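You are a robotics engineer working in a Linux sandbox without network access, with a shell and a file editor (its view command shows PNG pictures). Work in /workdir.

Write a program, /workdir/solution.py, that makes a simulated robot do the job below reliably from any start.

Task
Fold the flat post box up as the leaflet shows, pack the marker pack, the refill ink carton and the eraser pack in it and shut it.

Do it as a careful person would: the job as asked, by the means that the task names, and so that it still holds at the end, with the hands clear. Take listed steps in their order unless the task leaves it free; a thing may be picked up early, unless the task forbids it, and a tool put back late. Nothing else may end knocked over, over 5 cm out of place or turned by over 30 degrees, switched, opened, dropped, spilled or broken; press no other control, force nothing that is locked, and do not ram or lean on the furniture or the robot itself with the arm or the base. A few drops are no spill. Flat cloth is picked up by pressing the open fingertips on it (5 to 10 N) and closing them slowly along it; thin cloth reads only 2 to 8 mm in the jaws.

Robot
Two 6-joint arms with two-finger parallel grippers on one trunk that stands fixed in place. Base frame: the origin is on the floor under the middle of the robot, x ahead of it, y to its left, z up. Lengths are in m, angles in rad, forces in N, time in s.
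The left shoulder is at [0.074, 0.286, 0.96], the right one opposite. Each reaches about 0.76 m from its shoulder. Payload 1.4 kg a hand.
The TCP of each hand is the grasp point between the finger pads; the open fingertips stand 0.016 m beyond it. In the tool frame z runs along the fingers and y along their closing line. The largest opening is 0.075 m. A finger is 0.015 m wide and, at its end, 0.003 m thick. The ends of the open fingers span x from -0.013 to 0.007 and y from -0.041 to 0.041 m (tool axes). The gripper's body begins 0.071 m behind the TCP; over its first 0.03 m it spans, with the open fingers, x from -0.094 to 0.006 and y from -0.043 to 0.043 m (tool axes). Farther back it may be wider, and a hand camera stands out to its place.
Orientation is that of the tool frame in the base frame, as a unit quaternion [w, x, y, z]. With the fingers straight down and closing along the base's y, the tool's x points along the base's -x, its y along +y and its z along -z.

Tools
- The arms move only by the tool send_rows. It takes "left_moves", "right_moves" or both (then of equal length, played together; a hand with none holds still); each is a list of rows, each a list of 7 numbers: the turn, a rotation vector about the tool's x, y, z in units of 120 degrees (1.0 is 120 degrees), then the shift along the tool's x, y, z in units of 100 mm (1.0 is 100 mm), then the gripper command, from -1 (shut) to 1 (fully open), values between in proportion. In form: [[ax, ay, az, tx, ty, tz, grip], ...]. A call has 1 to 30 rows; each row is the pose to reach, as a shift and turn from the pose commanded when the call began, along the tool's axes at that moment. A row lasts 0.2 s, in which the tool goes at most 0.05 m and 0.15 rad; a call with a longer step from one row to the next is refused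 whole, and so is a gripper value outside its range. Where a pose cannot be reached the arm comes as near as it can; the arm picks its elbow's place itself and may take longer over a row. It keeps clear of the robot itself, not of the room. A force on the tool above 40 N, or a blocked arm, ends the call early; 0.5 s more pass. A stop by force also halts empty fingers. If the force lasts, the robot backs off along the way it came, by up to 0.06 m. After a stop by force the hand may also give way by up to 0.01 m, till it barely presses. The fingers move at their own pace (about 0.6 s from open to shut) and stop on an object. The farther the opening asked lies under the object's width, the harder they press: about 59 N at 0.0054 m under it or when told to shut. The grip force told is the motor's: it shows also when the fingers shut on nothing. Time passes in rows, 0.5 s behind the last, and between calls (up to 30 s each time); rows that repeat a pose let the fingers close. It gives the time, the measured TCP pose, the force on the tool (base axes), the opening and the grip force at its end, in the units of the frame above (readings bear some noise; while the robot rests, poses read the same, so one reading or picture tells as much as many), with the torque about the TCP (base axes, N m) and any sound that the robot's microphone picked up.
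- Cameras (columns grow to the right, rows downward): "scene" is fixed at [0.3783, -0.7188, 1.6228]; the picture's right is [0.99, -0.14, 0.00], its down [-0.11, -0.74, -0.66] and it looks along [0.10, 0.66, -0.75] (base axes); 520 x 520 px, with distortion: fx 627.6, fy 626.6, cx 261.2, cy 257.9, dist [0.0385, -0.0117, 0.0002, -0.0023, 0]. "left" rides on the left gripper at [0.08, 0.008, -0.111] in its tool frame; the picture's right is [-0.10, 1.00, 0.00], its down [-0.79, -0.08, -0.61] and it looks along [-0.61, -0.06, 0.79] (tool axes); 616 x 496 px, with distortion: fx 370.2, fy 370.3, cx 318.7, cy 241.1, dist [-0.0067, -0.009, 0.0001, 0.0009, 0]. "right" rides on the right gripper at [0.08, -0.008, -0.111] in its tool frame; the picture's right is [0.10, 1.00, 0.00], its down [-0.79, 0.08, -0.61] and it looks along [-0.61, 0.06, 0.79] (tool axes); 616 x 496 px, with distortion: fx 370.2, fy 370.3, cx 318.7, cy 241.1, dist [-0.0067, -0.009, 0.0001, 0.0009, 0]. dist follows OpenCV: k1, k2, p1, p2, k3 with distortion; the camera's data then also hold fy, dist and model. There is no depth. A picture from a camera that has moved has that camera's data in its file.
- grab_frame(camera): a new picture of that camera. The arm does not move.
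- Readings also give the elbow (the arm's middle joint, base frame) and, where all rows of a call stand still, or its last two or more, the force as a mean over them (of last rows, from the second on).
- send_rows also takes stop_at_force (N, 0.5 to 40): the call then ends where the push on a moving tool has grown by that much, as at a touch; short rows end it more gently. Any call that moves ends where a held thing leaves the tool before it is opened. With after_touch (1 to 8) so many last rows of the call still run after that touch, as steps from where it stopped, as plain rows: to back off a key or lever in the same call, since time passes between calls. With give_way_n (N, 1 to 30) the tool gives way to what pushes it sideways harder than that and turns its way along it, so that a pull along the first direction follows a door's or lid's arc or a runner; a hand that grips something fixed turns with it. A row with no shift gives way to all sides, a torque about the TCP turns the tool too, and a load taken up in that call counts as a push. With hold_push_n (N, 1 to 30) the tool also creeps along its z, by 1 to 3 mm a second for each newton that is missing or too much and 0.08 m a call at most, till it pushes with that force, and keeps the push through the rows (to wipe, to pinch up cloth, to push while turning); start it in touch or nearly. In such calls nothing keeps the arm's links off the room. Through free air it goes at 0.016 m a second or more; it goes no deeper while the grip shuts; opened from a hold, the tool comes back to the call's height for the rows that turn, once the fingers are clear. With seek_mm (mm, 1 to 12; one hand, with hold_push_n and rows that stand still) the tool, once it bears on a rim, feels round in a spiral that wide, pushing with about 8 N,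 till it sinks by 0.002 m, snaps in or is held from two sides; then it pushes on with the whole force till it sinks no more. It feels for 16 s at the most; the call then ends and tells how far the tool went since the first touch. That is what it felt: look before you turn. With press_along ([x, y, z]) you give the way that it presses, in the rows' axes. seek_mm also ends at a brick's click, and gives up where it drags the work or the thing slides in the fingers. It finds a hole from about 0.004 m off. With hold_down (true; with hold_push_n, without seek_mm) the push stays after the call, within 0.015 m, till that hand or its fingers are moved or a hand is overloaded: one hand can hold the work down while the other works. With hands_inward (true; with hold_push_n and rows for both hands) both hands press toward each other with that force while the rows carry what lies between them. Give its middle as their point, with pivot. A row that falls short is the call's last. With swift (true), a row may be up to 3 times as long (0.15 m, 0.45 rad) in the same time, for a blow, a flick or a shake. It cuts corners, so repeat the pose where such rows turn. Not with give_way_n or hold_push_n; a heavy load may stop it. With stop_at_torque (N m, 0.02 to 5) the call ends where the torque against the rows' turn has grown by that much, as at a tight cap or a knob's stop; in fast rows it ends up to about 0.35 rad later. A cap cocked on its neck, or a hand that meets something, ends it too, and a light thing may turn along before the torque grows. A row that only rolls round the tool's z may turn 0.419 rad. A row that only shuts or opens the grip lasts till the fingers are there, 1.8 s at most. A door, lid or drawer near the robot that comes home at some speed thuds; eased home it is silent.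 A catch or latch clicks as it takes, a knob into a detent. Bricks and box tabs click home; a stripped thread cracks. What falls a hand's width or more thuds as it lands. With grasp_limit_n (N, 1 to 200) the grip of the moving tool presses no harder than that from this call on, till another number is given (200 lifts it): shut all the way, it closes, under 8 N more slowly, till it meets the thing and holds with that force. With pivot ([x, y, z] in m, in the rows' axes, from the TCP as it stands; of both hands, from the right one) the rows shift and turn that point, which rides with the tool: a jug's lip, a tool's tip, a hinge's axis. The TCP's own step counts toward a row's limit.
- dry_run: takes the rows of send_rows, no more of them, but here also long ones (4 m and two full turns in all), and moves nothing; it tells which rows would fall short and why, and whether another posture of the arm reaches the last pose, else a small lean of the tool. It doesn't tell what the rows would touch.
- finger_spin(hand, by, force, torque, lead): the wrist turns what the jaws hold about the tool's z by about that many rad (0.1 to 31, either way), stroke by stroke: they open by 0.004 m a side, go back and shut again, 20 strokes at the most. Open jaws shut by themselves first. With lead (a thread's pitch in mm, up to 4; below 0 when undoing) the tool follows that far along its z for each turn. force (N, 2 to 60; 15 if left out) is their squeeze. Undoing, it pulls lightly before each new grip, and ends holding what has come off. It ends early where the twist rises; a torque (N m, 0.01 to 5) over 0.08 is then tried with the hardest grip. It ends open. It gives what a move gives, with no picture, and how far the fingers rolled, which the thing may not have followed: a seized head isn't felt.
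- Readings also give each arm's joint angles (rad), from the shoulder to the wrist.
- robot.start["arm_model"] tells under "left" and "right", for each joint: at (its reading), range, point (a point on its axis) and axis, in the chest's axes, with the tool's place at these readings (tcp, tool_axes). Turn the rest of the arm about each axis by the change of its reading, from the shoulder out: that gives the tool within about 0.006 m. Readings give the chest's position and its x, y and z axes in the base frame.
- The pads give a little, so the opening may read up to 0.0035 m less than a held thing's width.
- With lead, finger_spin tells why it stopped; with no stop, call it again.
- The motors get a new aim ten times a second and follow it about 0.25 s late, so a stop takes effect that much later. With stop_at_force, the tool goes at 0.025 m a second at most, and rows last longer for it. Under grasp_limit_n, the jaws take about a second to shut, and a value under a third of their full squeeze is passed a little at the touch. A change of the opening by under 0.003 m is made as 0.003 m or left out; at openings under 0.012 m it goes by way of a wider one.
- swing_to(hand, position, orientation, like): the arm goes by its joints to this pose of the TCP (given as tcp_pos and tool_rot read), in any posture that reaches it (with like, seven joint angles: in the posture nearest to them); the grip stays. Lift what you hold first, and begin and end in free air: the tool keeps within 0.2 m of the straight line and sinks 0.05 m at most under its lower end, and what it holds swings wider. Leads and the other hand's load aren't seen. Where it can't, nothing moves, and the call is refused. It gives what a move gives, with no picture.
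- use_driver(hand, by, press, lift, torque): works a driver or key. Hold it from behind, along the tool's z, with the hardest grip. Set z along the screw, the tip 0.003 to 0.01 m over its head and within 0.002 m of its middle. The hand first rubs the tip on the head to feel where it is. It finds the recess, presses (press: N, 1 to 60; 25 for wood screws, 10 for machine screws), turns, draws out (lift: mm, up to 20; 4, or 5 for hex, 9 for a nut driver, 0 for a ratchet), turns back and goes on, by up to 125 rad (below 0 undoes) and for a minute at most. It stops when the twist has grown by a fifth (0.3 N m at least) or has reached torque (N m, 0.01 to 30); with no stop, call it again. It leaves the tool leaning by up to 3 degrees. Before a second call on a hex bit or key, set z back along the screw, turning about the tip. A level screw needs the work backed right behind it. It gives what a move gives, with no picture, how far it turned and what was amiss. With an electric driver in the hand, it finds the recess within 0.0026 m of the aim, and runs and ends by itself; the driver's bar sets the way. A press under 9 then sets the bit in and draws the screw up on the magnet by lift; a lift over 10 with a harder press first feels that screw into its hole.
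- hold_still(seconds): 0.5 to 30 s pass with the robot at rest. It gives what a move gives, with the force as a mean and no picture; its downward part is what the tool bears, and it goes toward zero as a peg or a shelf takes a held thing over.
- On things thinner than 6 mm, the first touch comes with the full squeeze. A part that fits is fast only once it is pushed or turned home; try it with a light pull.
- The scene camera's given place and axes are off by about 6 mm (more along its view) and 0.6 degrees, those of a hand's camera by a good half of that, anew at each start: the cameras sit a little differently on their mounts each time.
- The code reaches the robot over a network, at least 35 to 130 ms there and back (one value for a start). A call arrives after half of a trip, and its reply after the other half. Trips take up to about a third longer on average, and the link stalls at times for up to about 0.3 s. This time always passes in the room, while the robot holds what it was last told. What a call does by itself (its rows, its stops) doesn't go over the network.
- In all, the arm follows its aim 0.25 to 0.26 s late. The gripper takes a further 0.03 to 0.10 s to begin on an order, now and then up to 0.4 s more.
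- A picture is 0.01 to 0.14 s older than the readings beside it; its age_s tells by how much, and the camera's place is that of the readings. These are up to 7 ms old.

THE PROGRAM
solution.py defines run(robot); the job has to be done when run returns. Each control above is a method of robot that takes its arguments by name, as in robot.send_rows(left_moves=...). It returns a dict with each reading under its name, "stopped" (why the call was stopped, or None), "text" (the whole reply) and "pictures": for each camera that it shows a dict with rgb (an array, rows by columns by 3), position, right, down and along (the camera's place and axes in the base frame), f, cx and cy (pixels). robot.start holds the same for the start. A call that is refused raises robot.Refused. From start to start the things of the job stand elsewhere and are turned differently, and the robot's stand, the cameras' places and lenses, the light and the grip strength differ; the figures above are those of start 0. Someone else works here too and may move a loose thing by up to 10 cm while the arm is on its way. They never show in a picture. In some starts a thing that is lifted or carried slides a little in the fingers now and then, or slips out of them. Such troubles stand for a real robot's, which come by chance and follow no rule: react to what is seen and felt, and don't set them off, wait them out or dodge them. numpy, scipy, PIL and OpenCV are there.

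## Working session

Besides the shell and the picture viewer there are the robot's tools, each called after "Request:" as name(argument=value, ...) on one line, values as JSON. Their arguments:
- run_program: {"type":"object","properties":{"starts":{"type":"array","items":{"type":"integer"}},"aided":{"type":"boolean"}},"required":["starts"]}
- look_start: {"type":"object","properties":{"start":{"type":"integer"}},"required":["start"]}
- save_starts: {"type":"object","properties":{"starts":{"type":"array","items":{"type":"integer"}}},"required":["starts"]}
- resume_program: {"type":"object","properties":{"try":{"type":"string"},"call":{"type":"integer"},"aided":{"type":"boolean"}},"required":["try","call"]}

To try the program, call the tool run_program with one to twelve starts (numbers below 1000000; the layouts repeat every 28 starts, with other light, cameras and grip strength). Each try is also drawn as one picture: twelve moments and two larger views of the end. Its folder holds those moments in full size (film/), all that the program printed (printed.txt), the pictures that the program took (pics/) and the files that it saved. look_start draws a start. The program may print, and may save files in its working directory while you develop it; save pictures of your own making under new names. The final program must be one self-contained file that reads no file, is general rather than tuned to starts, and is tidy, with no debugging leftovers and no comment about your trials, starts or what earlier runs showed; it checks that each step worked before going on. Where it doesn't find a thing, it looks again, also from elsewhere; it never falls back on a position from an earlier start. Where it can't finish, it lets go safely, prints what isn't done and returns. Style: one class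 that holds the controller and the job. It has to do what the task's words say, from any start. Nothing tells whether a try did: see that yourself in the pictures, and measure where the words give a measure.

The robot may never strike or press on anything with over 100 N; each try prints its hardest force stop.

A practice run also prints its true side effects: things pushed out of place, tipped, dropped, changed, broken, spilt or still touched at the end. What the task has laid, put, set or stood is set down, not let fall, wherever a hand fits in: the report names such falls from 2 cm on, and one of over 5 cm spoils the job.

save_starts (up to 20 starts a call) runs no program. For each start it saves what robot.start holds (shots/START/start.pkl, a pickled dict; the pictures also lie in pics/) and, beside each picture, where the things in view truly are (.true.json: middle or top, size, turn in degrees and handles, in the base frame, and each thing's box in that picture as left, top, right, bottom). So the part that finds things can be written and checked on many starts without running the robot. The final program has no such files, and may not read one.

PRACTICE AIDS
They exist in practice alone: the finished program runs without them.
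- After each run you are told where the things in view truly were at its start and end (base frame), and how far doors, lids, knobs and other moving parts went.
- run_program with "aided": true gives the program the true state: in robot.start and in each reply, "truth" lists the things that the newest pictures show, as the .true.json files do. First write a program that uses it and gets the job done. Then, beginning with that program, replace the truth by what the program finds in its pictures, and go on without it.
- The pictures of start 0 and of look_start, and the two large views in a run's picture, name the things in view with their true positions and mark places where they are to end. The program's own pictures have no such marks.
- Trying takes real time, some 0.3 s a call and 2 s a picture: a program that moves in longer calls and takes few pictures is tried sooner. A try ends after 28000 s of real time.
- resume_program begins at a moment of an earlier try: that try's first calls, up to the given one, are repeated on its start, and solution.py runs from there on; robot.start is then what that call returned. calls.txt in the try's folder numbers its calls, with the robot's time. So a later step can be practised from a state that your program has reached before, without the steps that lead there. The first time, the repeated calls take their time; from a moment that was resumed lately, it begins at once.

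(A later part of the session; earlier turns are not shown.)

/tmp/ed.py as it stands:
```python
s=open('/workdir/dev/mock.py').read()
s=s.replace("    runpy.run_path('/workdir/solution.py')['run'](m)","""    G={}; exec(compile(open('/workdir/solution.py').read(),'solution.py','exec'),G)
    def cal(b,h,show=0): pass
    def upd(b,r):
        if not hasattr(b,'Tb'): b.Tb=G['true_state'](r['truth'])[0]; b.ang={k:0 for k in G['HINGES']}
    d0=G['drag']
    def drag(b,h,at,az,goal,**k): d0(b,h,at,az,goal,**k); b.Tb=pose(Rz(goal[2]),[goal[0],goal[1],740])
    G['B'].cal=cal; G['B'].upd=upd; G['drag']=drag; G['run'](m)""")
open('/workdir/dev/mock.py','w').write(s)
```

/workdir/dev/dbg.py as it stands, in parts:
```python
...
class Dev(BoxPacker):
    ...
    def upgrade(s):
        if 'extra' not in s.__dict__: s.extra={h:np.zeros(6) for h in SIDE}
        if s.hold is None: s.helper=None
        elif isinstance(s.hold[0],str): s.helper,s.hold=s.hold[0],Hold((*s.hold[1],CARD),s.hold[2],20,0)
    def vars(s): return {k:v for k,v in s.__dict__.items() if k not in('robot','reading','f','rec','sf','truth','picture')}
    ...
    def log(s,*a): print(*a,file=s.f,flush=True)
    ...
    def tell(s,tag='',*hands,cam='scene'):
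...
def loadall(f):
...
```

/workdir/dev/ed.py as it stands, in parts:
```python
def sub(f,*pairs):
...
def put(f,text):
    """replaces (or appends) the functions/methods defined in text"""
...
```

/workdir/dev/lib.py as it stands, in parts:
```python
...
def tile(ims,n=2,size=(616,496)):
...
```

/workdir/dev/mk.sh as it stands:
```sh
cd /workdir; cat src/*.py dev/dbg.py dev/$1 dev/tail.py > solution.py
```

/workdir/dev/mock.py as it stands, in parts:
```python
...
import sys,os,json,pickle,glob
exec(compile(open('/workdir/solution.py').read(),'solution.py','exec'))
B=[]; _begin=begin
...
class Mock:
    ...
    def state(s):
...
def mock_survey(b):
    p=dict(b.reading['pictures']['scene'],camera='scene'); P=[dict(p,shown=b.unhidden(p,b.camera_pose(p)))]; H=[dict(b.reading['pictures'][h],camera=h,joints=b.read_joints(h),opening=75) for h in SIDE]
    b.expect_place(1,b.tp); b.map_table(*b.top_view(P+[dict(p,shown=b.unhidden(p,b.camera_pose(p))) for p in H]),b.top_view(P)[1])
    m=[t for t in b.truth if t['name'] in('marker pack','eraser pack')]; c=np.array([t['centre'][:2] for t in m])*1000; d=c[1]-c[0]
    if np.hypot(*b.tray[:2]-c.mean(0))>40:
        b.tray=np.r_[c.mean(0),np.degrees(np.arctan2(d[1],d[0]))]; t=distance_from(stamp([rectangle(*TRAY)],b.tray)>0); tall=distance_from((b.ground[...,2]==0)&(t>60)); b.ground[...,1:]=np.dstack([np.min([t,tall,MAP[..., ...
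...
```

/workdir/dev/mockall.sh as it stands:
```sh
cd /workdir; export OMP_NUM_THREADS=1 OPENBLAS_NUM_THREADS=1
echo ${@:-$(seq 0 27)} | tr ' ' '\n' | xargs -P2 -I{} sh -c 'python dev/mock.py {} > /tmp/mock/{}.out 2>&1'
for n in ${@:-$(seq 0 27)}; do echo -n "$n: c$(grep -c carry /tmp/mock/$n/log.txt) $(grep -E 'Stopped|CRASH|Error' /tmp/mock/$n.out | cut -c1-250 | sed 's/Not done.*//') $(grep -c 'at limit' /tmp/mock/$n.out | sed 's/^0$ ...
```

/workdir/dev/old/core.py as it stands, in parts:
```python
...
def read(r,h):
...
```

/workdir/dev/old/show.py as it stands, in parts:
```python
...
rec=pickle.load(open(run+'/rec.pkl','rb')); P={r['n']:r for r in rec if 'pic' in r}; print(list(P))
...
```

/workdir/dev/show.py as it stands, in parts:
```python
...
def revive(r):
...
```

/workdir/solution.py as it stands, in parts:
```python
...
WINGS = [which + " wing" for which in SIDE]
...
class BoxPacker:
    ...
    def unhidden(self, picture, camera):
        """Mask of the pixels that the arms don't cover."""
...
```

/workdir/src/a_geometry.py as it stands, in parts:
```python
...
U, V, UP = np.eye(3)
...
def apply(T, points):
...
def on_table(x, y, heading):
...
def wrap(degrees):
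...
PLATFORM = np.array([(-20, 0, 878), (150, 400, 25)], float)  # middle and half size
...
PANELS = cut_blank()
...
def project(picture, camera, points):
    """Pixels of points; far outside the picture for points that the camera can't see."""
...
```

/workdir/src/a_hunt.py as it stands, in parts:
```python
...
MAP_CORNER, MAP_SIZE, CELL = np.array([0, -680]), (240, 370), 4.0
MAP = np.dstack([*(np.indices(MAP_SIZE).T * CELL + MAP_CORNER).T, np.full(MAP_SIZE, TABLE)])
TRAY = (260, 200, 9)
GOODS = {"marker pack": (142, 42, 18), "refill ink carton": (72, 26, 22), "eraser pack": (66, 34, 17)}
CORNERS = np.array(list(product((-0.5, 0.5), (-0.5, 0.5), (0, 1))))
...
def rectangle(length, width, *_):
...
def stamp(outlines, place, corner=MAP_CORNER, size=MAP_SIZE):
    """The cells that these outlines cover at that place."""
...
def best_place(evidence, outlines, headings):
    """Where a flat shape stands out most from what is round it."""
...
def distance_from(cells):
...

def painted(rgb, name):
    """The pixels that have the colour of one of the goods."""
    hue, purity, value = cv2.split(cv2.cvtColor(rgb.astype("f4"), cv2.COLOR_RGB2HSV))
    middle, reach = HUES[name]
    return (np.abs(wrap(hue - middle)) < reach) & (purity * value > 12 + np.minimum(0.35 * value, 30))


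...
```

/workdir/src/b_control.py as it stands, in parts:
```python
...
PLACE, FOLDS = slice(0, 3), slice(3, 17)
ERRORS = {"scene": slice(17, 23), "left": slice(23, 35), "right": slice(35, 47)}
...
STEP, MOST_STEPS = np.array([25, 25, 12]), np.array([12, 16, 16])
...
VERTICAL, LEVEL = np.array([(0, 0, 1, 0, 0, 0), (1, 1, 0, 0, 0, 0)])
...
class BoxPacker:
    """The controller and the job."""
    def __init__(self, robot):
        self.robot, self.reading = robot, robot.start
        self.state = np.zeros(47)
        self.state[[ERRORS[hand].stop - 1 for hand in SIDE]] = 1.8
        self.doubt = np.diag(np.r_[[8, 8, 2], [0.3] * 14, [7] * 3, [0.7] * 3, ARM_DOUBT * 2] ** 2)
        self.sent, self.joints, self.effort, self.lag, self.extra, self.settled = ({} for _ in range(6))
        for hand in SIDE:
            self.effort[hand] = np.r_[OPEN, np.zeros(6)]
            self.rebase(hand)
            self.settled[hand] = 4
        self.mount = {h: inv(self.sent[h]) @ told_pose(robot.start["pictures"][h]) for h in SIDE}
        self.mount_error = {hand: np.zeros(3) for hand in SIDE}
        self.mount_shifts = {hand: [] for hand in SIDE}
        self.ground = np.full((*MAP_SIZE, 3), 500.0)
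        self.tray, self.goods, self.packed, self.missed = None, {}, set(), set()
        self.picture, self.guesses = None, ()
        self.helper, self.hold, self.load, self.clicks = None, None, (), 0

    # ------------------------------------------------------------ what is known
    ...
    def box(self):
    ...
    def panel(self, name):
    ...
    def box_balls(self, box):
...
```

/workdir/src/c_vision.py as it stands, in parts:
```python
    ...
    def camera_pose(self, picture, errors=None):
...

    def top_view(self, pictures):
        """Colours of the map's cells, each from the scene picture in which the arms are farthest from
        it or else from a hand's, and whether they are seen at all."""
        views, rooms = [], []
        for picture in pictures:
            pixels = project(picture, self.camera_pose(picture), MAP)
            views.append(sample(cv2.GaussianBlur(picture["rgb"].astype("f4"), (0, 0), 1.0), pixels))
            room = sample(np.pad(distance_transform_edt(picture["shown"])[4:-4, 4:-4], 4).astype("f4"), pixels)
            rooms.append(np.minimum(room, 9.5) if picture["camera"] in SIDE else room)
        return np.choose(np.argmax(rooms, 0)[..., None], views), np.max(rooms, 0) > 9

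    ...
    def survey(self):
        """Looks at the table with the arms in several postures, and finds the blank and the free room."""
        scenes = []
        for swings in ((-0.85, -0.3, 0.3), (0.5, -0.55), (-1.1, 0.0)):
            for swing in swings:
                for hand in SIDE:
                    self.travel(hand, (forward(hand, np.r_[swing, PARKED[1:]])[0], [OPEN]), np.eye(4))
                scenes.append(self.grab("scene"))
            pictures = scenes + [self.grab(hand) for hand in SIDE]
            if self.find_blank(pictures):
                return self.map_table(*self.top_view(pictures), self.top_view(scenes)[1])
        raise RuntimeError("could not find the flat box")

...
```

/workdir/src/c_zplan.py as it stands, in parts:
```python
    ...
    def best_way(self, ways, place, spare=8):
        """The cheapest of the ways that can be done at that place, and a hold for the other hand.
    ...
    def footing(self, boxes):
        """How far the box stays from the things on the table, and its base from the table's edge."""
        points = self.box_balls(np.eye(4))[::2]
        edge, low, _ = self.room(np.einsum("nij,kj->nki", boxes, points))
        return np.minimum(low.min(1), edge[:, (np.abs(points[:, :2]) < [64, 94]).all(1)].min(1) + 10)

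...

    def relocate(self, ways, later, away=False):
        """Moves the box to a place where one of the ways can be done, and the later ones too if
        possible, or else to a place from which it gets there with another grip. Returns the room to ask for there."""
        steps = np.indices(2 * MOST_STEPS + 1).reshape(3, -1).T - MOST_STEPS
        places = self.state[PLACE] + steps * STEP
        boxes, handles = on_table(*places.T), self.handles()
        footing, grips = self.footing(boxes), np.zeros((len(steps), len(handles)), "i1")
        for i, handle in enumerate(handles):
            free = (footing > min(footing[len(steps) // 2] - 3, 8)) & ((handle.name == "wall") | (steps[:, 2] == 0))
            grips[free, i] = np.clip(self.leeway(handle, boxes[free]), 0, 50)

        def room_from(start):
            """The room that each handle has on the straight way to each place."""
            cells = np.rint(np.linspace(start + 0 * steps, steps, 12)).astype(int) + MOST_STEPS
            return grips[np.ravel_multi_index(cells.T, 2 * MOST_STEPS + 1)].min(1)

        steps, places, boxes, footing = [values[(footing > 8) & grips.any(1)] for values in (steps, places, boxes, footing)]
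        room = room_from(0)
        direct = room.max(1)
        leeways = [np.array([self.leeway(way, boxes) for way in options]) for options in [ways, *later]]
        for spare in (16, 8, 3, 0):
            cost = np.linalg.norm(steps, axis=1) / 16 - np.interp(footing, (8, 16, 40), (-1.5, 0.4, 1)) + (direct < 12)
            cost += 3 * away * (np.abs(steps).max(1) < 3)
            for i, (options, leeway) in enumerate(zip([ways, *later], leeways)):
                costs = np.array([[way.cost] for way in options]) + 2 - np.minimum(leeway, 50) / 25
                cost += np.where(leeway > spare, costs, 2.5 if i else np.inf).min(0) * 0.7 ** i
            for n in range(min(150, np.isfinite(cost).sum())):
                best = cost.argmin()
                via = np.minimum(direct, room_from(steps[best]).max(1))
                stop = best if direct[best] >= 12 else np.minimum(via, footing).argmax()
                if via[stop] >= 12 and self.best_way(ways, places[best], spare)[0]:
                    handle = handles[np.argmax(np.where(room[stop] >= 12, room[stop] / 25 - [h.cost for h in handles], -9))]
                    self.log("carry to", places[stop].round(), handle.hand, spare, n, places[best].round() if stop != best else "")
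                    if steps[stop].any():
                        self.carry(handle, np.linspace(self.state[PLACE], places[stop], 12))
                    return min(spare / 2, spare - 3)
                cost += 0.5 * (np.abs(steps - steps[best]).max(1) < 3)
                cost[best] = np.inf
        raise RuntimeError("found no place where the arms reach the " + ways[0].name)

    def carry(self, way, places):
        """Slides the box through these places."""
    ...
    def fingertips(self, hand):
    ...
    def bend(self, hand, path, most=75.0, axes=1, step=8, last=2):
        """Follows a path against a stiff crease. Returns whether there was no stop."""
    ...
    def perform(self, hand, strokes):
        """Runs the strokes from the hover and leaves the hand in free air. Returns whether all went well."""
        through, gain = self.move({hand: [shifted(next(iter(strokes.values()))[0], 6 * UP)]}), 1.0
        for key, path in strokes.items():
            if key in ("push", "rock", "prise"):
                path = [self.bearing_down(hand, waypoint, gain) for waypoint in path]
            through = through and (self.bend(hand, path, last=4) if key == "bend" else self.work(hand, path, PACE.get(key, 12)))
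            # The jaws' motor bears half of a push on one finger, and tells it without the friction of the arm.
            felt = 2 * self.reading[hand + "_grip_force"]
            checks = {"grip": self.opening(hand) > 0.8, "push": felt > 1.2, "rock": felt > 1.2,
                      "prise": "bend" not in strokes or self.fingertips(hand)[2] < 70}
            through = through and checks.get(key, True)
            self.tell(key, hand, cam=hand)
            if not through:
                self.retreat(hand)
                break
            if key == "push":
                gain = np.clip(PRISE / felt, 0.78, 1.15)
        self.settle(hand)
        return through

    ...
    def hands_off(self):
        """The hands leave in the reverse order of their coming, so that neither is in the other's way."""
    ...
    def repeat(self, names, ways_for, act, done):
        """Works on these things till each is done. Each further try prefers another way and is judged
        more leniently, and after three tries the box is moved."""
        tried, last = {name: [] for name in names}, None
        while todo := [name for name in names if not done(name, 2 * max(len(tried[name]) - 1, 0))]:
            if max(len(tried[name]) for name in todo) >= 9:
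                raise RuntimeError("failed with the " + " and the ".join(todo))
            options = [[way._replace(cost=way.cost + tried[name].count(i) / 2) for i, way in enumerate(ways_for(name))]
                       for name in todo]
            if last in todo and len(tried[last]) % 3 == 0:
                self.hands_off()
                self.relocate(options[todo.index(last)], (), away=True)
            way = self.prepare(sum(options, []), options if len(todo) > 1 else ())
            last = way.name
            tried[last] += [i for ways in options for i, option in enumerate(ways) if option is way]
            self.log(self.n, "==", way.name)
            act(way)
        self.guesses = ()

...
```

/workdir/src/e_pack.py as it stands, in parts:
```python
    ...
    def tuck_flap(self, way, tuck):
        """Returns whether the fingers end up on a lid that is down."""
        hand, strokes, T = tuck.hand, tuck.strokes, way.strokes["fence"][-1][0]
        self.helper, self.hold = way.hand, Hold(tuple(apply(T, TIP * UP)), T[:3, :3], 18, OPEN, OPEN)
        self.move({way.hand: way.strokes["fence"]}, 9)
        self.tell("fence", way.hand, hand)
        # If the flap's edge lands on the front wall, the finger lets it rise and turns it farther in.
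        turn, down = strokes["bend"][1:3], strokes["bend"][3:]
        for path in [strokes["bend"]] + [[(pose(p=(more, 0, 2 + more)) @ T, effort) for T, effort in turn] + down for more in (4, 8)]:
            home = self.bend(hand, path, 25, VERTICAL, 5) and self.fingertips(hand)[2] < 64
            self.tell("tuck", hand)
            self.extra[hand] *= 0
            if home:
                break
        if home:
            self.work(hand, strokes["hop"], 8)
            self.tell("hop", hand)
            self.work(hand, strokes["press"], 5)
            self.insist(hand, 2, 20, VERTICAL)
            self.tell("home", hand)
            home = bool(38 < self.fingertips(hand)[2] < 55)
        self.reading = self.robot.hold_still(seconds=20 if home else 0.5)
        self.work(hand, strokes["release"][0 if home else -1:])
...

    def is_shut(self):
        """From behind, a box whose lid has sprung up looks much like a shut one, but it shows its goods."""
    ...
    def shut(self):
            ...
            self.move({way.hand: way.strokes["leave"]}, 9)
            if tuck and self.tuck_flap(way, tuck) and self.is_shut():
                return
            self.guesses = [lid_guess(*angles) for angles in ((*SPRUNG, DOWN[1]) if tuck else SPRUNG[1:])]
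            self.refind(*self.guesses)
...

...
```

```bash
cd /workdir && cat > /tmp/tr2.py <<'E'
exec(open('/workdir/dev/show.py').read().split("if __name__")[0])
ims=[]
for run in ('106_start40','107_start43','107_start47','107_start44','106_start35','107_start46'):
    R=loadall('/workdir/runs/%s/rec.pkl'%run); B=[np.r_[np.array(t['centre'][:2])*1000,t['yaw']] for r in R for t in r['truth'] or [] if 'board' in t['name']][0]
    i=[k for k,r in enumerate(R) if r['vars']['tray'] is not None][0]; v=R[i]['vars']
    P=[revive(r)[1] for r in R[:i]]; b=revive(R[i])[0]
    view,shown=b.top_view(P); im=np.clip(view*1.3,0,255).astype('u1'); im[~shown]//=2; S=4
    im=cv2.resize(im,None,fx=S,fy=S,interpolation=cv2.INTER_CUBIC)
    for pl,sz,c in ((B,(200,260),(0,255,0)),(v['tray'],TRAY,(255,0,255))):
        q=apply(on_table(*pl),np.pad(rectangle(*sz),((0,0),(0,1))))[:,:2]; cv2.polylines(im,[(((q-MAP_CORNER)/CELL+.5)*S)[:,::-1].astype('i4')],True,c,1)
    c=((B[:2]-MAP_CORNER)/CELL*S).astype(int); ims.append(im[c[0]-220:c[0]+220,c[1]-220:c[1]+220])
tile(ims,3,(440,440))
E
python /tmp/tr2.py
```

```text
(no output)
```

View /workdir/v/a.png

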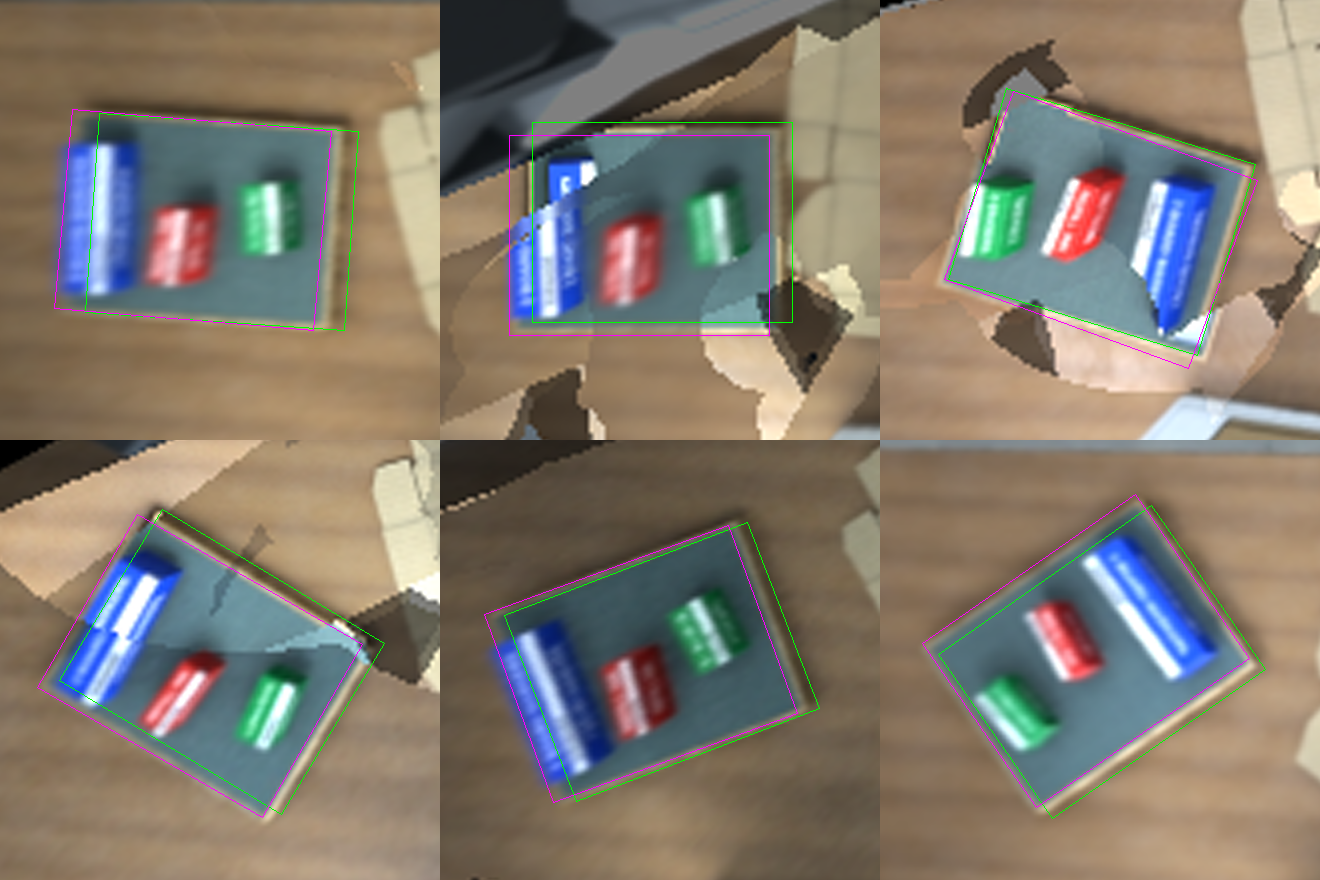

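```bash
cd /workdir && python - <<'E'
exec(open('dev/ed.py').read())
sub('src/c_vision.py',
'''    def top_view(self, pictures):
        """Colours of the map's cells, each''','''    def top_view(self, pictures, height=0):
        """Colours of the map's cells, each''',
'pixels = project(picture, self.camera_pose(picture), MAP)\n','pixels = project(picture, self.camera_pose(picture), MAP + height * UP)\n',
'return self.map_table(*self.top_view(pictures), self.top_view(scenes)[1])','return self.map_table(scenes, pictures)')
put('src/c_vision.py','''
    def map_table(self, scenes, pictures):
        """Finds the table's front edge and the tray; whatever else is not bare wood may be tall."""
        (view, _), (_, seen) = self.top_view(pictures), self.top_view(scenes)
        blank = stamp([panel[3] for panel in PANELS.values()], self.state[PLACE]) > 0
        card = np.median(view[blank & seen], 0)
        warm = wooden(view, card)
        edge = MAP[..., 0] - MAP[np.argmax((warm & seen).sum(1) > 0.6 * seen.sum(1) + 10), 0, 0]
        view, shown = self.top_view(pictures, TRAY[2])
        wood = wooden(view, card)
        felt = ~wood & (edge > 0) & (view[..., 1] > 1.15 * view[..., 0]) & (view[..., 1] < card[1])
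        goods = sum(painted(view, name) for name in GOODS)
        first = best_place(shown * (felt + 2 * goods - 0.5 * wood), [rectangle(*FELT)], range(0, 180, 6))
        near = np.linalg.norm(MAP[..., :2] - first[:2], axis=-1) < 200
        self.tray = best_place(shown * near * (felt * (goods == 0) - 1.0 * wood), [rectangle(*FELT)], first[2] + np.arange(-9, 10, 1.5))
        tray = distance_from(stamp([rectangle(*TRAY)], self.tray) > 0)
        other = binary_fill_holes(seen & ~warm & ~blank & (edge > 40) & (tray > 40))
        tall = distance_from(binary_opening(other, iterations=4))
        self.ground = np.dstack([edge, np.min([tray, tall, MAP[..., 0] - PLATFORM[:, 0].sum()], 0), tall])
''')
sub('src/a_hunt.py','TRAY = (260, 200, 9)\n','TRAY, FELT = (260, 200, 9), (244, 184)\n','def painted(rgb, name):','''def wooden(rgb, card):
    """The pixels that are about as warm in colour as the card."""
    warmth, card_warmth = ((c[..., 0] - c[..., 2]) / (c[..., 0] + c[..., 2] + 10) for c in (rgb, card))
    return (warmth > card_warmth - 0.1) & (rgb[..., 0] > 0.3 * card[0])


def painted(rgb, name):''')
E
cat > dev/t_tray.py <<'E'
exec(open('/workdir/dev/show.py').read().split("if __name__")[0])
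def head(f,n=16):
    f=open(f,'rb'); out=[]
    while len(out)<n: out.append(pickle.load(f))
    return out
if not os.path.exists('/tmp/trays.pkl'):
    D={}
    for f in sorted(glob.glob('/workdir/runs/*/rec.pkl'))[::-1][:70]:
        try:
            R=head(f); B=[np.r_[np.array(t['centre'][:2])*1000,t['yaw']] for r in R for t in r['truth'] or [] if 'board' in t['name']][0]
            i=[k for k,r in enumerate(R) if r['vars']['tray'] is not None][0]; assert i>3 and R[0]['n']<8 and R[0]['pic']['camera']=='scene'
            D.setdefault(f.split('start')[1].split('/')[0],(R[:i+1],B))
        except Exception as e: pass
    pickle.dump(D,open('/tmp/trays.pkl','wb'))
E=[]
for k,(R,B) in pickle.load(open('/tmp/trays.pkl','rb')).items():
    for r in R: r['vars'].setdefault('load',())
    P=[revive(r)[1] for r in R[:-1]]; b=revive(R[-1])[0]; old=b.tray; b.map_table([p for p in P if p['camera']=='scene'],P); v=R[-1]['vars']; e0=v['state'][:2]-v['tp'][:2]
    E.append([*(old[:2]-B[:2]-e0),*(b.tray[:2]-B[:2]-e0),wrap(2*(b.tray[2]-B[2]-90))/2]); print(k,np.round(E[-1]).astype(int),end='; ')
print('\n',np.mean(E,0),np.std(E,0),np.abs(E).max(0))
E
python dev/t_tray.py
```

```text
49 [ 0 -9 -4 -1 -1]; 48 [ -1 -10  -5  -2   0]; 47 [12 -4  0  0  0]; 46 [ -9 -13  -5  -1   0]; 45 [-1  2 -1 -2  0]; 44 [  1 -18  -3  -2   0]; 43 [ 11 -19  -1   1   2]; 42 [ 2 -9 -2 -1  0]; 60 [  1 -14   1  -2   0]; 41 [ 2 -1 -2 -1  0]; 40 [  1 -24  -3   0   1]; 39 [ 0 -4  0  0  0]; 38 [ 7 -1  3 -1  1]; 37 [-1 -8 -1 -4  1]; 36 [  4 -14   0  -2   1]; 35 [  7 -21  -1  -1   0]; 50 [  1 -11  -3   1  -2]; 34 [-5 -6 -1 -2  0]; 33 [  5 -13   1  -1   2]; 32 [ -1 -10   3  -2   0]; 31 [ -2 -15  -2  -3   0]; 30 [ -2 -11  -2  -3   0]; 29 [  2 -11   2   1   1]; 28 [  5 -17   1  -1   0]; 27 [ 4 -9 -4 -1 -3]; 26 [ 4 -7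 -4 -3 -1]; 25 [  7 -23  -1  -3   0]; 23 [  0 -11   0  -3   0]; 22 [17 -1  5 11  2]; 19 [  0 -12   0   0   0]; 20 [ 5 -9  1 -1  0]; 18 [ -4 -12   0   0   1]; 17 [ 3 -3 -1  1  0]; 16 [ 5  2  1 -2  0]; 14 [ 4 -8  0  0  0]; 
 [  2.4 -10.   -0.8  -0.8   0.1] [4.8 6.4 2.2 2.4 0.9] [16.7 23.5  5.  10.8  3. ]
```

```bash
cd /workdir && for f in runs/10[3-7]_*/log.txt; do grep -A1 "^box slid" $f | grep look | sed "s/^/$(echo $f | cut -d/ -f2) /" | sed -E 's/look [lr] ([0-9.]+).*\] /\1 /' | cut -c1-70; done; grep -hE " press [lr] " runs/10[4-7]_*/log.txt | sed -E 's/.* press [lr] \[ *([-0-9.]+) +([-0-9.]+) +([-0-9.]+) *\].* w([0-9]+).*\] /\3 w\4 /' | sed -E 's/(lid|back|flap)=-?[0-9]+//g' | tr -s ' ' | sort -n | tr '\n' ';'
```

```text
106_start35 547 0.56 lid=54(53) flap=52(56) rbe=82(90)
106_start36 564 0.61 lid=44(54) flap=51(55)
106_start37 494 0.53 lid=42(46) flap=56?(57)
106_start38 508 0.00 back=89(70) lid=56(16) flap=58?(57)
106_start38 539 0.69 lid=56(56) flap=47(44)
106_start39 511 0.62 lid=56(55) flap=52(51)
106_start40 502 0.47 lid=57(54) flap=55?(53)
106_start41 501 0.68 top=83(78) lid=55(55) flap=52(51)
106_start60 515 0.47 inner=98(92) lid=56(53) flap=55?(45)
107_start42 550 0.68 lid=57(57) flap=53(52) rbe=84(90)
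107_start43 521 0.66 lid=53(54) flap=47(46)
107_start44 521 0.54 lid=57(54) flap=54?(48)
107_start45 527 0.74 lid=40(40) flap=58(57) lbe=89(95) rbe=86(94) rw=8
107_start45 605 0.00 lid=56(41) flap=61?(55)
107_start45 649 0.71 lid=40(41) flap=64(57)
107_start45 732 0.65 lid=37(41) flap=54?(57)
107_start45 802 0.00 back=89(12) lid=56(33) flap=57?(63) rw=83(74)
107_start45 833 0.67 lid=40(42) flap=47?(49) rbe=87(93)
107_start46 521 0.72 lid=54(56) flap=56(53)
107_start47 532 0.86 lid=57(55) flap=58(56)
107_start48 483 0.62 inner=98(91) lid=56(55) flap=54(51)
107_start49 561 0.47 lid=58(55) flap=56?(49)
3.9 w18 lw=172 ;4.1 w20 lw=172 ;4.1 w20 rw=172;4.2 w18 lw=172;4.2 w18 rw=172 ;4.3 w18 rw=172;4.3 w19 rw=172 ;4.4 w17 rw=172;4.4 w20 lw=172;4.5 w20 lw=172;4.8 w17 lw=172;5. w18 rw=172;5.1 w18 lw=172;5.1 w18 rw=172;5.1 w20 rw=172 ;5.2 w19 rw=172;5.3 w17 rw=172;5.3 w20 lw=172;5.4 w18 rw=172;5.4 w18 rw=172 ;5.4 w20 rw=172;5.5 w18 lw=172;5.6 w17 lw=172;5.7 w19 rw=172;5.9 w17 lw=172 ;5.9 w18 rw=172;6. w20 lw=172;6. w20 rw=172;6.1 w18 lw=172;6.1 w18 rw=172;6.2 w18 rw=172 ;6.2 w20 lw=171 ;6.2 w20 lw=172;6.3 w17 rw=172;6.3 w22 rw=161;6.4 w19 rw=172;6.5 w17 lw=172;6.5 w20 rw=172;6.6 w17 lw=172;6.6 w17 rw=172;6.6 w19 lw=172;6.8 w17 lw=172;6.8 w17 lw=172 ;6.8 w20 lw=172 ;6.9 w17 lw=172;6.9 w18 rw=172;7. w17 lw=172;7. w18 rw=172;7.1 w18 lw=172;7.1 w22 lw=151;7.2 w18 rw=172;7.3 w17 lw=172;7.6 w18 lw=172;7.9 w18 lw=172;8.2 w22 rw=158;8.3 w18 lw=172;9.8 w20 lw=172;14.2 w19 rw=154;
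```

```bash
cd /workdir && grep -A3 -E " press [lr] .*[lr]w=1[56]" runs/10[3-7]_*/log.txt | cut -c1-190; for f in runs/10[4-7]_*/log.txt; do echo "$(echo $f | cut -d/ -f2) $(grep -E ' (tuck|home) [lr] ' $f | sed -E 's/^[0-9]+ (t|h)[a-z]* [lr] \[ *([-0-9]+)[.0-9]* +([-0-9.]+) +([-0-9]+)[.0-9]* *\].*/\1(\2,\4)/' | tr '\n' ' ') $(tail -1 $f | cut -c1-12)"; done
```

```text
runs/104_start23/log.txt:430 press l [187.5 -65.6   8.2] F [-7  1 20] w22/23N [285. 331.   7.] lid=0 rw=158
runs/104_start23/log.txt-432 look l 0.64  [-6. -7.  1.] back=5(5) lid=6(5) rw=0(85)
runs/104_start23/log.txt-way right wing left [ 0.6  0.7 -0.5]
runs/104_start23/log.txt-434 look l 0.61  [ 2. -9.  1.] rw=0(85)
--
runs/106_start35/log.txt:423 press l [176.8 -61.4   6.3] F [-2  0 16] w22/18N [336. 337.  -6.] lid=0 rw=161
runs/106_start35/log.txt-425 look l 0.67  [-8. -4. -0.] back=4?(5) lid=6?(5) rw=94(88)
runs/106_start35/log.txt-425 REFIND
runs/106_start35/log.txt-430 look s 0.79  [-5. -3. -1.] back=3(5) lid=7?(5) lbe=88?(92) rbe=82(83)
--
runs/107_start44/log.txt:367 press l [173.5  66.2   7.1] F [-3 -3 18] w22/22N [589. 106. 127.] lw=151
runs/107_start44/log.txt-369 look l 0.71  [-1. -5. -0.] back=2(5) lid=4(1) lw=80(84)
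runs/107_start44/log.txt-way left wing left [-0.4 -0.2 -0.9]
runs/107_start44/log.txt-371 look l 0.74  [-1. -6. -0.] 
--
runs/107_start45/log.txt:405 press l [168.4 -51.5  14.2] F [1 1 0] w19/1N [545. 160. 143.] lid=0 rw=154
runs/107_start45/log.txt-407 look l 0.80  [-10.  -6.  -1.] 
runs/107_start45/log.txt-409 REFIND
runs/107_start45/log.txt-411 look s 0.77  [-6. -2.  0.] lbe=86 rbe=83(88) rw=94(86)
104_start19 t(-23,68) t(-20,60) h(-43,49)  The box is f
104_start22  Stopped: los
104_start23 t(-30,61) h(-67,48)  The box is f
104_start25 t(-18,64) h(-46,47)  The box is f
104_start26 t(-28,56) h(-53,50)  The box is f
104_start27 t(-25,55) h(-66,45)  The box is f
105_start28 t(-16,64) t(10,65) t(11,65) t(23,65) t(24,65) t(24,65) t(16,65) t(16,66) t(17,66) t(14,65) t(13,66) t(15,66)  Stopped: the
105_start29 t(-8,57) h(-48,63) t(27,74) t(28,73) t(28,74)  Stopped: the
105_start30 t(-20,51) h(-61,46)  The box is f
105_start31 t(-16,53) h(-56,46)  The box is f
105_start32  Stopped: cou
105_start33 t(-20,60) h(-63,46)  The box is f
105_start34 t(-22,63) h(-55,52) t(13,63) h(-44,52) t(16,63) h(-48,52)  Stopped: the
105_start50 t(-17,58) h(-41,48)  The box is f
106_start35 t(-21,56) h(-44,49)  The box is f
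106_start36 t(-23,57) h(-45,49)  The box is f
106_start37 t(-29,65) t(-25,56) h(-71,46)  The box is f
106_start38 t(-20,52) h(-65,46)  The box is f
106_start39 t(-17,58) h(-46,46)  The box is f
106_start40 t(-24,53) h(-64,46)  The box is f
106_start41 t(-23,55) h(-62,46)  The box is f
106_start60 t(-31,55) h(-54,48)  The box is f
107_start42 t(-24,58) h(-66,46)  The box is f
107_start43 t(-17,59) h(-48,48)  The box is f
107_start44 t(-23,57) h(-51,47)  The box is f
107_start45 t(19,65) t(42,65) t(50,64) t(20,60) h(36,55) t(20,60) h(40,55) t(17,62) h(35,59)  Stopped: the
107_start46 t(-21,58) h(-48,48)  The box is f
107_start47 t(-27,69) t(-22,62) h(-70,48)  The box is f
107_start48 t(-25,56) h(-49,47)  The box is f
107_start49 t(-30,70) t(-25,56) h(-52,49)  The box is f
```

```bash
cd /workdir && python - <<'E'
exec(open('dev/ed.py').read())
sub('src/b_control.py','        self.picture, self.guesses = None, ()\n','''        self.picture, self.guesses = None, ()
        self.limp = set(WINGS)  # creases to be worked on whatever they look like
''')
sub('src/c_zplan.py',
'"push": felt > 1.2, "rock": felt > 1.2,\n','"push": felt > 1.2, "rock": felt > 1.2, "press": felt < 20,\n',
'''        while todo := [name for name in names if not done(name, 2 * max(len(tried[name]) - 1, 0))]:
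''','''        while todo := [name for name, ways in tried.items()
                       if not done(name, 2 * max(len(ways) - 1, 0)) or name in self.limp and len(ways) < 3]:
''',
'''        if not through:
            self.hands_off()
''','''        if through:
            self.limp.discard(way.name)
        else:
            self.hands_off()
''',
'points = self.box_balls(np.eye(4))[::2]\n','points = self.box_balls(np.eye(4))\n')
put('src/c_zplan.py','''
    def relocate(self, ways, later, away=False):
        """Moves the box to a place where one of the ways can be done, and the later ones too if
        possible, or else to a place from which it gets there with another grip. Returns the room to ask for there."""
        steps = np.indices(2 * MOST_STEPS + 1).reshape(3, -1).T - MOST_STEPS
        here, places = self.state[PLACE], self.state[PLACE] + steps * STEP
        boxes, handles = on_table(*places.T), self.handles()
        footing, grips = self.footing(boxes), np.zeros((len(steps), len(handles)), "i1")
        worst = footing[len(steps) // 2] - 4
        for i, handle in enumerate(handles):
            free = (footing > min(worst, 4)) & ((handle.name == "wall") | (steps[:, 2] == 0))
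            grips[free, i] = np.clip(self.leeway(handle, boxes[free]), 0, np.minimum(footing[free] + 12, 50))

        def room_from(start):
            """The room that each handle has on the straight way to each place."""
            cells = np.rint(np.linspace(start + 0 * steps, steps, 12)).astype(int) + MOST_STEPS
            return grips[np.ravel_multi_index(cells.T, 2 * MOST_STEPS + 1)].min(1)

        def passable(stop, goal, least):
            """Whether the box keeps clear of things on its way by that stop; it may begin nearer to them."""
            path = np.vstack([np.linspace(here, places[stop], 24), np.linspace(places[stop], places[goal], 24)])
            return (self.footing(on_table(*path.T)) > np.minimum(worst + np.abs((path - here) / STEP).max(1) * 2, least)).all()

        steps, places, boxes, footing = [values[(footing > 4) & grips.any(1)] for values in (steps, places, boxes, footing)]
        room = room_from(0)
        direct = room.max(1)
        leeways = [np.array([self.leeway(way, boxes) for way in options]) for options in [ways, *later]]
        for spare, least in ((16, 12), (8, 9), (3, 6), (0, 3)):
            cost = np.linalg.norm(steps, axis=1) / 16 - np.interp(footing, (8, 16, 40), (-1.5, 0.4, 1)) + (direct < 12)
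            cost += 3 * away * (np.abs(steps).max(1) < 3) + np.where(footing > least, 0, np.inf)
            for i, (options, leeway) in enumerate(zip([ways, *later], leeways)):
                costs = np.array([[way.cost] for way in options]) + 2 - np.minimum(leeway, 50) / 25
                cost += np.where(leeway > spare, costs, 2.5 if i else np.inf).min(0) * 0.7 ** i
            for _ in range(min(150, np.isfinite(cost).sum())):
                best = cost.argmin()
                via = np.minimum(direct, room_from(steps[best]).max(1))
                stops = [stop for stop in (best, *np.argsort(-via - footing / 100)[:8]) if via[stop] >= 12 and passable(stop, best, least)]
                if stops and self.best_way(ways, places[best], spare)[0]:
                    rooms = room[stops[0]]
                    handle = handles[np.argmax(np.where(rooms >= 12, rooms / 25 - [h.cost for h in handles], -9))]
                    self.log("carry to", places[stops[0]].round(), handle.hand, spare, _, places[best].round() if stops[0] != best else "")
                    if steps[stops[0]].any():
                        self.carry(handle, np.linspace(here, places[stops[0]], 12))
                    return min(spare / 2, spare - 3)
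                cost += 0.5 * (np.abs(steps - steps[best]).max(1) < 3)
                cost[best] = np.inf
        raise RuntimeError("found no place where the arms reach the " + ways[0].name)
''')
sub('src/e_pack.py',
'''            home = self.bend(hand, path, 25, VERTICAL, 5) and self.fingertips(hand)[2] < 64
            self.tell("tuck", hand)
            self.extra[hand] *= 0
            if home:
                break
''','''            through, (u, _, z) = self.bend(hand, path, 25, VERTICAL, 5), self.fingertips(hand)
            home = through and z < 64 and u < -5
            self.tell("tuck", hand)
            self.extra[hand] *= 0
            if home or u > -5:
                break
''',
'''            if tuck and self.tuck_flap(way, tuck) and self.is_shut():
                return
''','''            home = tuck and self.tuck_flap(way, tuck)
            if home and self.is_shut():
                return
            if tuck and not home:  # a wing may have landed on its side wall
                self.limp = {"back", *WINGS}
''')
sub('dev/dbg.py',"        if s.hold is None: s.helper=None\n","        s.__dict__.setdefault('limp',set())\n        if s.hold is None: s.helper=None\n")
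sub('dev/mock.py',"b.map_table(*b.top_view(P+[dict(p,shown=b.unhidden(p,b.camera_pose(p))) for p in H]),b.top_view(P)[1])","b.map_table(P,P+[dict(p,shown=b.unhidden(p,b.camera_pose(p))) for p in H])",
"c.mean(0))>40:","c.mean(0))>25:")
E
nproc; sh dev/mk.sh x.py; cp solution.py /tmp/mocksol.py; sed -i "s#open('/workdir/solution.py')#open('/tmp/mocksol.py')#" dev/mock.py; sed -i 's#^cd /workdir; export#cd /workdir; cp solution.py /tmp/mocksol.py; export#' dev/mockall.sh; (time sh dev/mockall.sh 4 19 17 7 14 21)
```

```text
2
4: c11  | 19: c16  | 17: c15  | 7: c13  | 14: c15  | 21: c11  | 
real	4m29.199s
user	8m14.719s
sys	0m25.668s
```

```bash
cd /workdir && (nohup sh -c "sed 's/-P2/-P1/' dev/mockall.sh > /tmp/m1.sh; sh /tmp/m1.sh 24 0 8 22 23 2 5 6 25 26 27" > /tmp/mockall.out 2>&1 &); sleep 2
```

```text
(no output)
```

Request:
resume_program(try="107_start45", call=501, aided=true)

```text
start 45: the program ran to its end; ended at 1741 s after 202 calls; force stops 1, the hardest at 40 N; side effects: none; picture: runs/108_start45/film.png
truly, at the start (base frame, m): flat post box middle [0.445, 0.265, 0.741], turned 20.0 degrees; marker pack middle [0.58, -0.141, 0.758], turned -110.0 degrees; flat post box inside top [0.445, 0.266, 0.743], turned 20.0 degrees; refill ink carton middle [0.508, -0.091, 0.76], turned -117.0 degrees; eraser pack middle [0.423, -0.09, 0.757], turned -105.0 degrees; flat post box left side middle [0.337, 0.226, 0.741], turned to 0.0 degrees (shut 90.0, open 0.0); flat post box left front ear middle [0.366, 0.143, 0.741], turned to -0.0 degrees (shut 90.0, open 0.0); flat post box left back ear middle [0.308, 0.306, 0.741], turned to 0.0 degrees (shut 90.0, open 0.0); flat post box front wall middle [0.474, 0.184, 0.741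], turned to -0.0 degrees (shut 90.0, open 0.0); flat post box wall top middle [0.484, 0.158, 0.741], turned to -0.0 degrees (shut 90.0, open 0.0); flat post box left lid wing middle [0.29, 0.389, 0.741], turned to 0.0 degrees (shut 90.0, open 0.0); flat post box inner wall middle [0.493, 0.133, 0.741], turned to -0.0 degrees (shut 90.0, open 0.0); flat post box back wall middle [0.417, 0.345, 0.741], turned to -0.0 degrees (shut 90.0, open 0.0); flat post box lid middle [0.389, 0.421, 0.741], turned to -0.0 degrees (shut 90.0, open 0.0); flat post box right side middle [0.554, 0.304, 0.741], turned to 0.0 degrees (shut 90.0, open 0.0); flat post box right front ear middle [0.584, 0.221, 0.741], turned to -0.0 degrees (shut 90.0, open 0.0)
truly, at the end (base frame, m): flat post box middle [0.4, 0.113, 0.741], turned 11.0 degrees; flat post box inside top [0.4, 0.115, 0.743], turned 11.0 degrees; flat post box back wall middle [0.388, 0.175, 0.766], turned to 87.6 degrees (shut 90.0, open 0.0); flat post box left back ear middle [0.325, 0.158, 0.766], turned to 89.4 degrees (shut 90.0, open 0.0)
truly, parts that move: flat post box left side turns from 90 (shut) to 0 (open) degrees: 0 at the start, 0 to 159.3 on the way, 89.8 at the end; flat post box left front ear turns from 90 (shut) to 0 (open) degrees: -0 at the start, -73.3 to 154.7 on the way, 89.6 at the end; flat post box left back ear turns from 90 (shut) to 0 (open) degrees: 0 at the start, -73.3 to 162.7 on the way, 89.4 at the end; flat post box front wall turns from 90 (shut) to 0 (open) degrees: -0 at the start, -2.7 to 90.8 on the way, 89.5 at the end; flat post box wall top turns from 90 (shut) to 0 (open) degrees: -0 at the start, -0.1 to 97.4 on the way, 79.4 at the end; flat post box left lid wing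 turns from 90 (shut) to 0 (open) degrees: 0 at the start, 0 to 172 on the way, 97.4 at the end; flat post box inner wall turns from 90 (shut) to 0 (open) degrees: -0 at the start, -0 to 107.7 on the way, 99.6 at the end; flat post box back wall turns from 90 (shut) to 0 (open) degrees: -0 at the start, -3.3 to 90.8 on the way, 87.6 at the end
```

```bash
cd /workdir; cat /tmp/mockall.out; cut -c1-200 runs/108_start45/log.txt | tail -75
```

```text
24: c15  | 0: c8  | 8: c10  | 22: c9  2| 23: c9  | 2: c0 Stopped: found no place where the arms reach the left side.  | 5: c9  | 6: c11  | 25: c12  | 26: c0 Stopped: found no place where the arms reach the left side.  | 27: c9  | resumed 107_start45 501
501 REFIND
503 look s 0.78  [-6. -2. -1.] lbe=91(89) rbe=86(87)
505 look l 0.72  [-7. -3. -1.] lbe=90(89) rbe=87(87)
way lid left [-0.6 -0.  -0.8] [-55.5 -40. ] [ 0.6 -0.3 -0.7]
508 look r 0.70  [-7. -3. -1.] 
512 look l 0.63  [-11.  -5.  -1.] 
513 == shut
522 half l [32.  11.3 80.5] F [ 6 -2 10] w0/45N r [-58.2 -37.1  47.9] F [-2  0 16] w8/0N [371. 155.  97.] lbe=91 back=91 lid=41 rw=82
525 slide l [29.7 10.9 82.1] F [11  2  4] w0/44N [371. 154.  97.] lbe=97
527 slid l [32.4 10.8 82. ] F [ 0 -2  3] w0/45N r [-58.  -37.2  47.9] F [-4  2 16] w8/0N [370. 153.  97.] 
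box slid [360.2 149.8  95.8]
530 look r 0.57  [-9. -2. -2.] lid=38(41) flap=57(57) lbe=90(95) rbe=87(94) rw=88(81)
533 touch r [-15.8  17.7 137.2] F [ 0 -1  4] w55/0N [370. 153.  97.] flap=66 rbe=94
535 catch r [-24.4  17.4 106.4] F [-1  2  0] w55/0N [370. 153.  97.] flap=58
538 fence l [100.7   6.5  11.5] F [ 4 -3 18] w75/0N r [-24.   17.1 106.6] F [ 4 -2  0] w55/0N [370. 152.  98.] 
550 tuck r [20.6 15.6 66.2] F [1 0 6] w54/4N [370. 150.  97.] back=82 lid=45 flap=92 rbe=89
552 REFIND
556 look s 0.55  [-11.  34.  -5.] back=49(48) lid=52(22) flap=6?(57) lw=89(95) rw=93(81)
558 look l 0.53  [-7. -1. -1.] back=49(50) lid=25(24) flap=52(60) lw=91(95) rw=87(81)
carry to [417. 137.  86.] left 16 0 
560 look l 0.62  [-9. -9. -3.] back=49(41) lid=24(35) flap=53(58)
564 look l 0.59  [-9. -9. -0.] back=49(41) lid=24(34)
way back left [ 0.5 -0.4 -0.7] [-15  92] [ 0.6  0.  -0.8]
568 look r 0.67  [-8.  5. -1.] back=48(41) lid=25(34)
572 look l 0.71  [-5. -4.  2.] back=48(41) lid=26(34)
573 == back
579 look l 0.74  [-10.   1.  -0.] back=6(7) lid=13(11) flap=58(57)
way left wing left [-0.1  0.  -1. ] [-58  55] [-0.  -0.2 -1. ]
583 look r 0.73  [-10.  -4.  -0.] 
588 look l 0.70  [-9. -3. -1.] 
589 == left wing
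598 bend l [172.   74.4  23.4] F [0 6 2] w74/0N [424. 141.  85.] back=-0 lid=3 flap=57
601 press l [172.1  61.4   3.8] F [-1 -3 20] w20/0N [424. 141.  86.] lw=172 lid=0
603 look l 0.71  [-9. -1. -0.] back=3(6) lid=10(9) lw=94(99)
carry to [390. 140.  97.] left 16 0 
611 look l 0.66  [-9. -6. -1.] 
615 look l 0.58  [-8. -8. -1.] 
way right wing left [-0.1  0.1 -1. ] [-58   0] [-0.  -0.3 -0.9]
618 look r 0.57  [-8. -7. -1.] 
623 look l 0.71  [-9. -3. -1.] 
624 == right wing
633 bend l [172.5 -58.   25.9] F [ 1  0 -1] w74/0N [398. 142.  98.] lw=99 lid=4 rw=86
636 press l [173.6 -39.6   4.8] F [-2  4 23] w20/0N [398. 142.  98.] lid=0 rw=172
638 look l 0.70  [-7. -1. -0.] back=4 lid=10(9) rw=93(96)
way lid left [-0.6 -0.  -0.8] [-55.5   0. ] [ 0.6 -0.3 -0.7]
643 look r 0.76  [-6. -3. -1.] 
647 look l 0.64  [-9. -6.  0.] 
648 == shut
658 half l [31.5 11.4 75.1] F [ 2 -1  3] w0/38N r [-55.6   5.1  48.7] F [-4  2 17] w8/0N [398. 142.  98.] back=90 lid=50 rw=96 rbe=90
661 slide l [15.  11.2 81.8] F [ 3  0 -2] w0/38N [398. 142.  98.] lid=56
663 slid l [15.2 11.8 80.9] F [1 3 3] w0/38N r [-57.2   4.4  48.7] F [-3  4 17] w8/0N [398. 142.  98.] 
box slid [388.5 135.6  97.7]
666 look r 0.56  [-12. -12.  -1.] lid=45(56) flap=49(53)
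669 touch r [-32.6  25.1 130. ] F [-1 -1  3] w55/0N [398. 142.  97.] flap=53
671 catch r [-40.9  26.7 100.9] F [1 0 3] w55/0N [398. 142.  98.] lid=60 flap=60
674 fence l [99.4 14.  10.3] F [ 6  0 20] w75/0N r [-37.9  26.1  99.6] F [-1  1  2] w55/0N [398. 138.  98.] lid=58 flap=70
686 tuck r [-22.2  31.4  57.5] F [-1  0  1] w55/1N [398. 136.  96.] lbe=89 back=87 lid=85 flap=95
688 hop r [-40.4  24.9  75.8] F [ 7 -5  0] w66/0N [400. 113. 101.] lid=93 flap=87
692 home r [-45.7  31.4  47.9] F [-2  2  7] w66/0N [400. 113. 101.] lid=96 flap=84
698 spot marker l FAILED
698 spot refill l FAILED
698 spot eraser l FAILED
698 REFIND
700 look s 0.77  [-9. -6. -0.] back=88(88) lid=94 flap=66 lw=92 rw=92
702 look l 0.80  [-8. -5. -1.] back=86(88) lid=96(96) flap=64(84) lw=95(97) rw=92
The box is folded, packed and shut.
```

```bash
cd /workdir && cat /tmp/mock/2/log.txt /tmp/mock/26/log.txt; grep "at limit" /tmp/mock/22.out; cat > /tmp/d1.py <<'E'
exec(open('/workdir/dev/lib.py').read())
for n in (2,26):
    b=BoxPacker.__new__(BoxPacker); b.__dict__.update(pickle.load(open(f'/tmp/mock/{n}/end.pkl','rb'))); b.log=print
    T=[t for c in ERRORS for t in json.load(open(f'/workdir/shots/{n}/pics/000_{c}.true.json'))['things'] if 'board' in t['name']]
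    print(n,b.state[:3],b.tray,T[:1],b.footing(b.box[None]))
    P=b.box_balls(b.box); e,l,t=b.room(P); i=l.argmin(); print(P[i],e.min(),l[i],t[i])
    for d in ((25,0,0),(-25,0,0),(0,25,0),(0,-25,0),(0,-50,0),(50,0,0),(0,50,0)): print(d,b.footing(on_table(*(b.state[:3]+d))[None]),end=' ')
    im=np.dstack([np.clip(b.ground[...,k]*4,0,255) for k in range(3)]).astype('u1'); im[stamp([p[3] for p in PANELS.values()],b.state[:3])>0]//=2
    globals().setdefault('ims',[]).append(im)
tile(ims,2,(740,480))
E
python /tmp/d1.py; grep -E "carry" runs/104_start26/log.txt runs/105_start30/log.txt | head -20
```

```text
Stopped: found no place where the arms reach the left side. Not done: folding the walls, folding the lid's flap and wings, checking the back ears, packing the goods, shutting the box.
mock tray
Stopped: found no place where the arms reach the left side. Not done: folding the walls, folding the lid's flap and wings, checking the back ears, packing the goods, shutting the box.
call 239 left at limit [0.52, 0.91, 0.71, 1.53, 1.55, 0.0]
call 255 left at limit [0.52, 0.91, 0.72, 1.53, 1.56, -0.01]
2 [295.2 134.   20.1] [ 388. -184.   48.] [{'name': 'goods work board', 'centre': [0.407, -0.198, 0.744], 'size': [0.2, 0.26, 0.009], 'yaw': 126.0, 'tilt': 0, 'foot_top_z': [0.74, 0.749], 'box': [271, 167, 338, 225]}] [-18.]
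[113.8 159.6 741.    1. ] -72.0 -18.0 516.5578380007412
(25, 0, 0) [10.] (-25, 0, 0) [-42.] (0, 25, 0) [-18.] (0, -25, 0) [-18.] (0, -50, 0) [-18.] (50, 0, 0) [16.] (0, 50, 0) [-18.] 26 [272.4 238.   -5.4] [ 402.5 -101.   -49.7] [] [-30.]
[101.7 199.4 741.    1. ] -76.0 -30.0 544.0
(25, 0, 0) [-2.] (-25, 0, 0) [-54.] (0, 25, 0) [-30.] (0, -25, 0) [-30.] (0, -50, 0) [-30.] (50, 0, 0) [22.] (0, 50, 0) [-30.] runs/104_start26/log.txt:carry to [359. 257.  -6.] left 16 0 
runs/104_start26/log.txt:carry to [350. 273.  -6.] left 16 0 
runs/104_start26/log.txt:carry to [339. 242. 101.] left 16 1 
runs/104_start26/log.txt:carry to [415. 254. 106.] left 16 0 
runs/104_start26/log.txt:carry to [414. 336. 250.] left 16 0 
runs/104_start26/log.txt:carry to [333. 270. 252.] left 16 0 
runs/104_start26/log.txt:carry to [312. 433. 347.] left 16 73 [362. 158. 395.]
runs/104_start26/log.txt:carry to [358. 157. 395.] left 16 32 
runs/104_start26/log.txt:carry to [342. 184. 420.] left 16 0 
runs/104_start26/log.txt:carry to [367. 189. 444.] left 16 0 
runs/104_start26/log.txt:carry to [294. 276. 371.] left 16 0 
runs/104_start26/log.txt:carry to [319. 179. 443.] left 16 31 [519. 154. 503.]
runs/104_start26/log.txt:carry to [518. 156. 503.] left 16 14 
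runs/104_start26/log.txt:carry to [368. 158. 456.] left 16 0 
runs/105_start30/log.txt:carry to [353. 110.  20.] left 16 1 
runs/105_start30/log.txt:carry to [345. 202. -39.] left 16 0 
runs/105_start30/log.txt:carry to [373. 232. -51.] left 16 0 
runs/105_start30/log.txt:carry to [423. 258. -98.] left 16 0 
runs/105_start30/log.txt:carry to [ 423.  258. -254.] left 16 0 
runs/105_start30/log.txt:carry to [ 350.  137. -253.] left 16 5 
```

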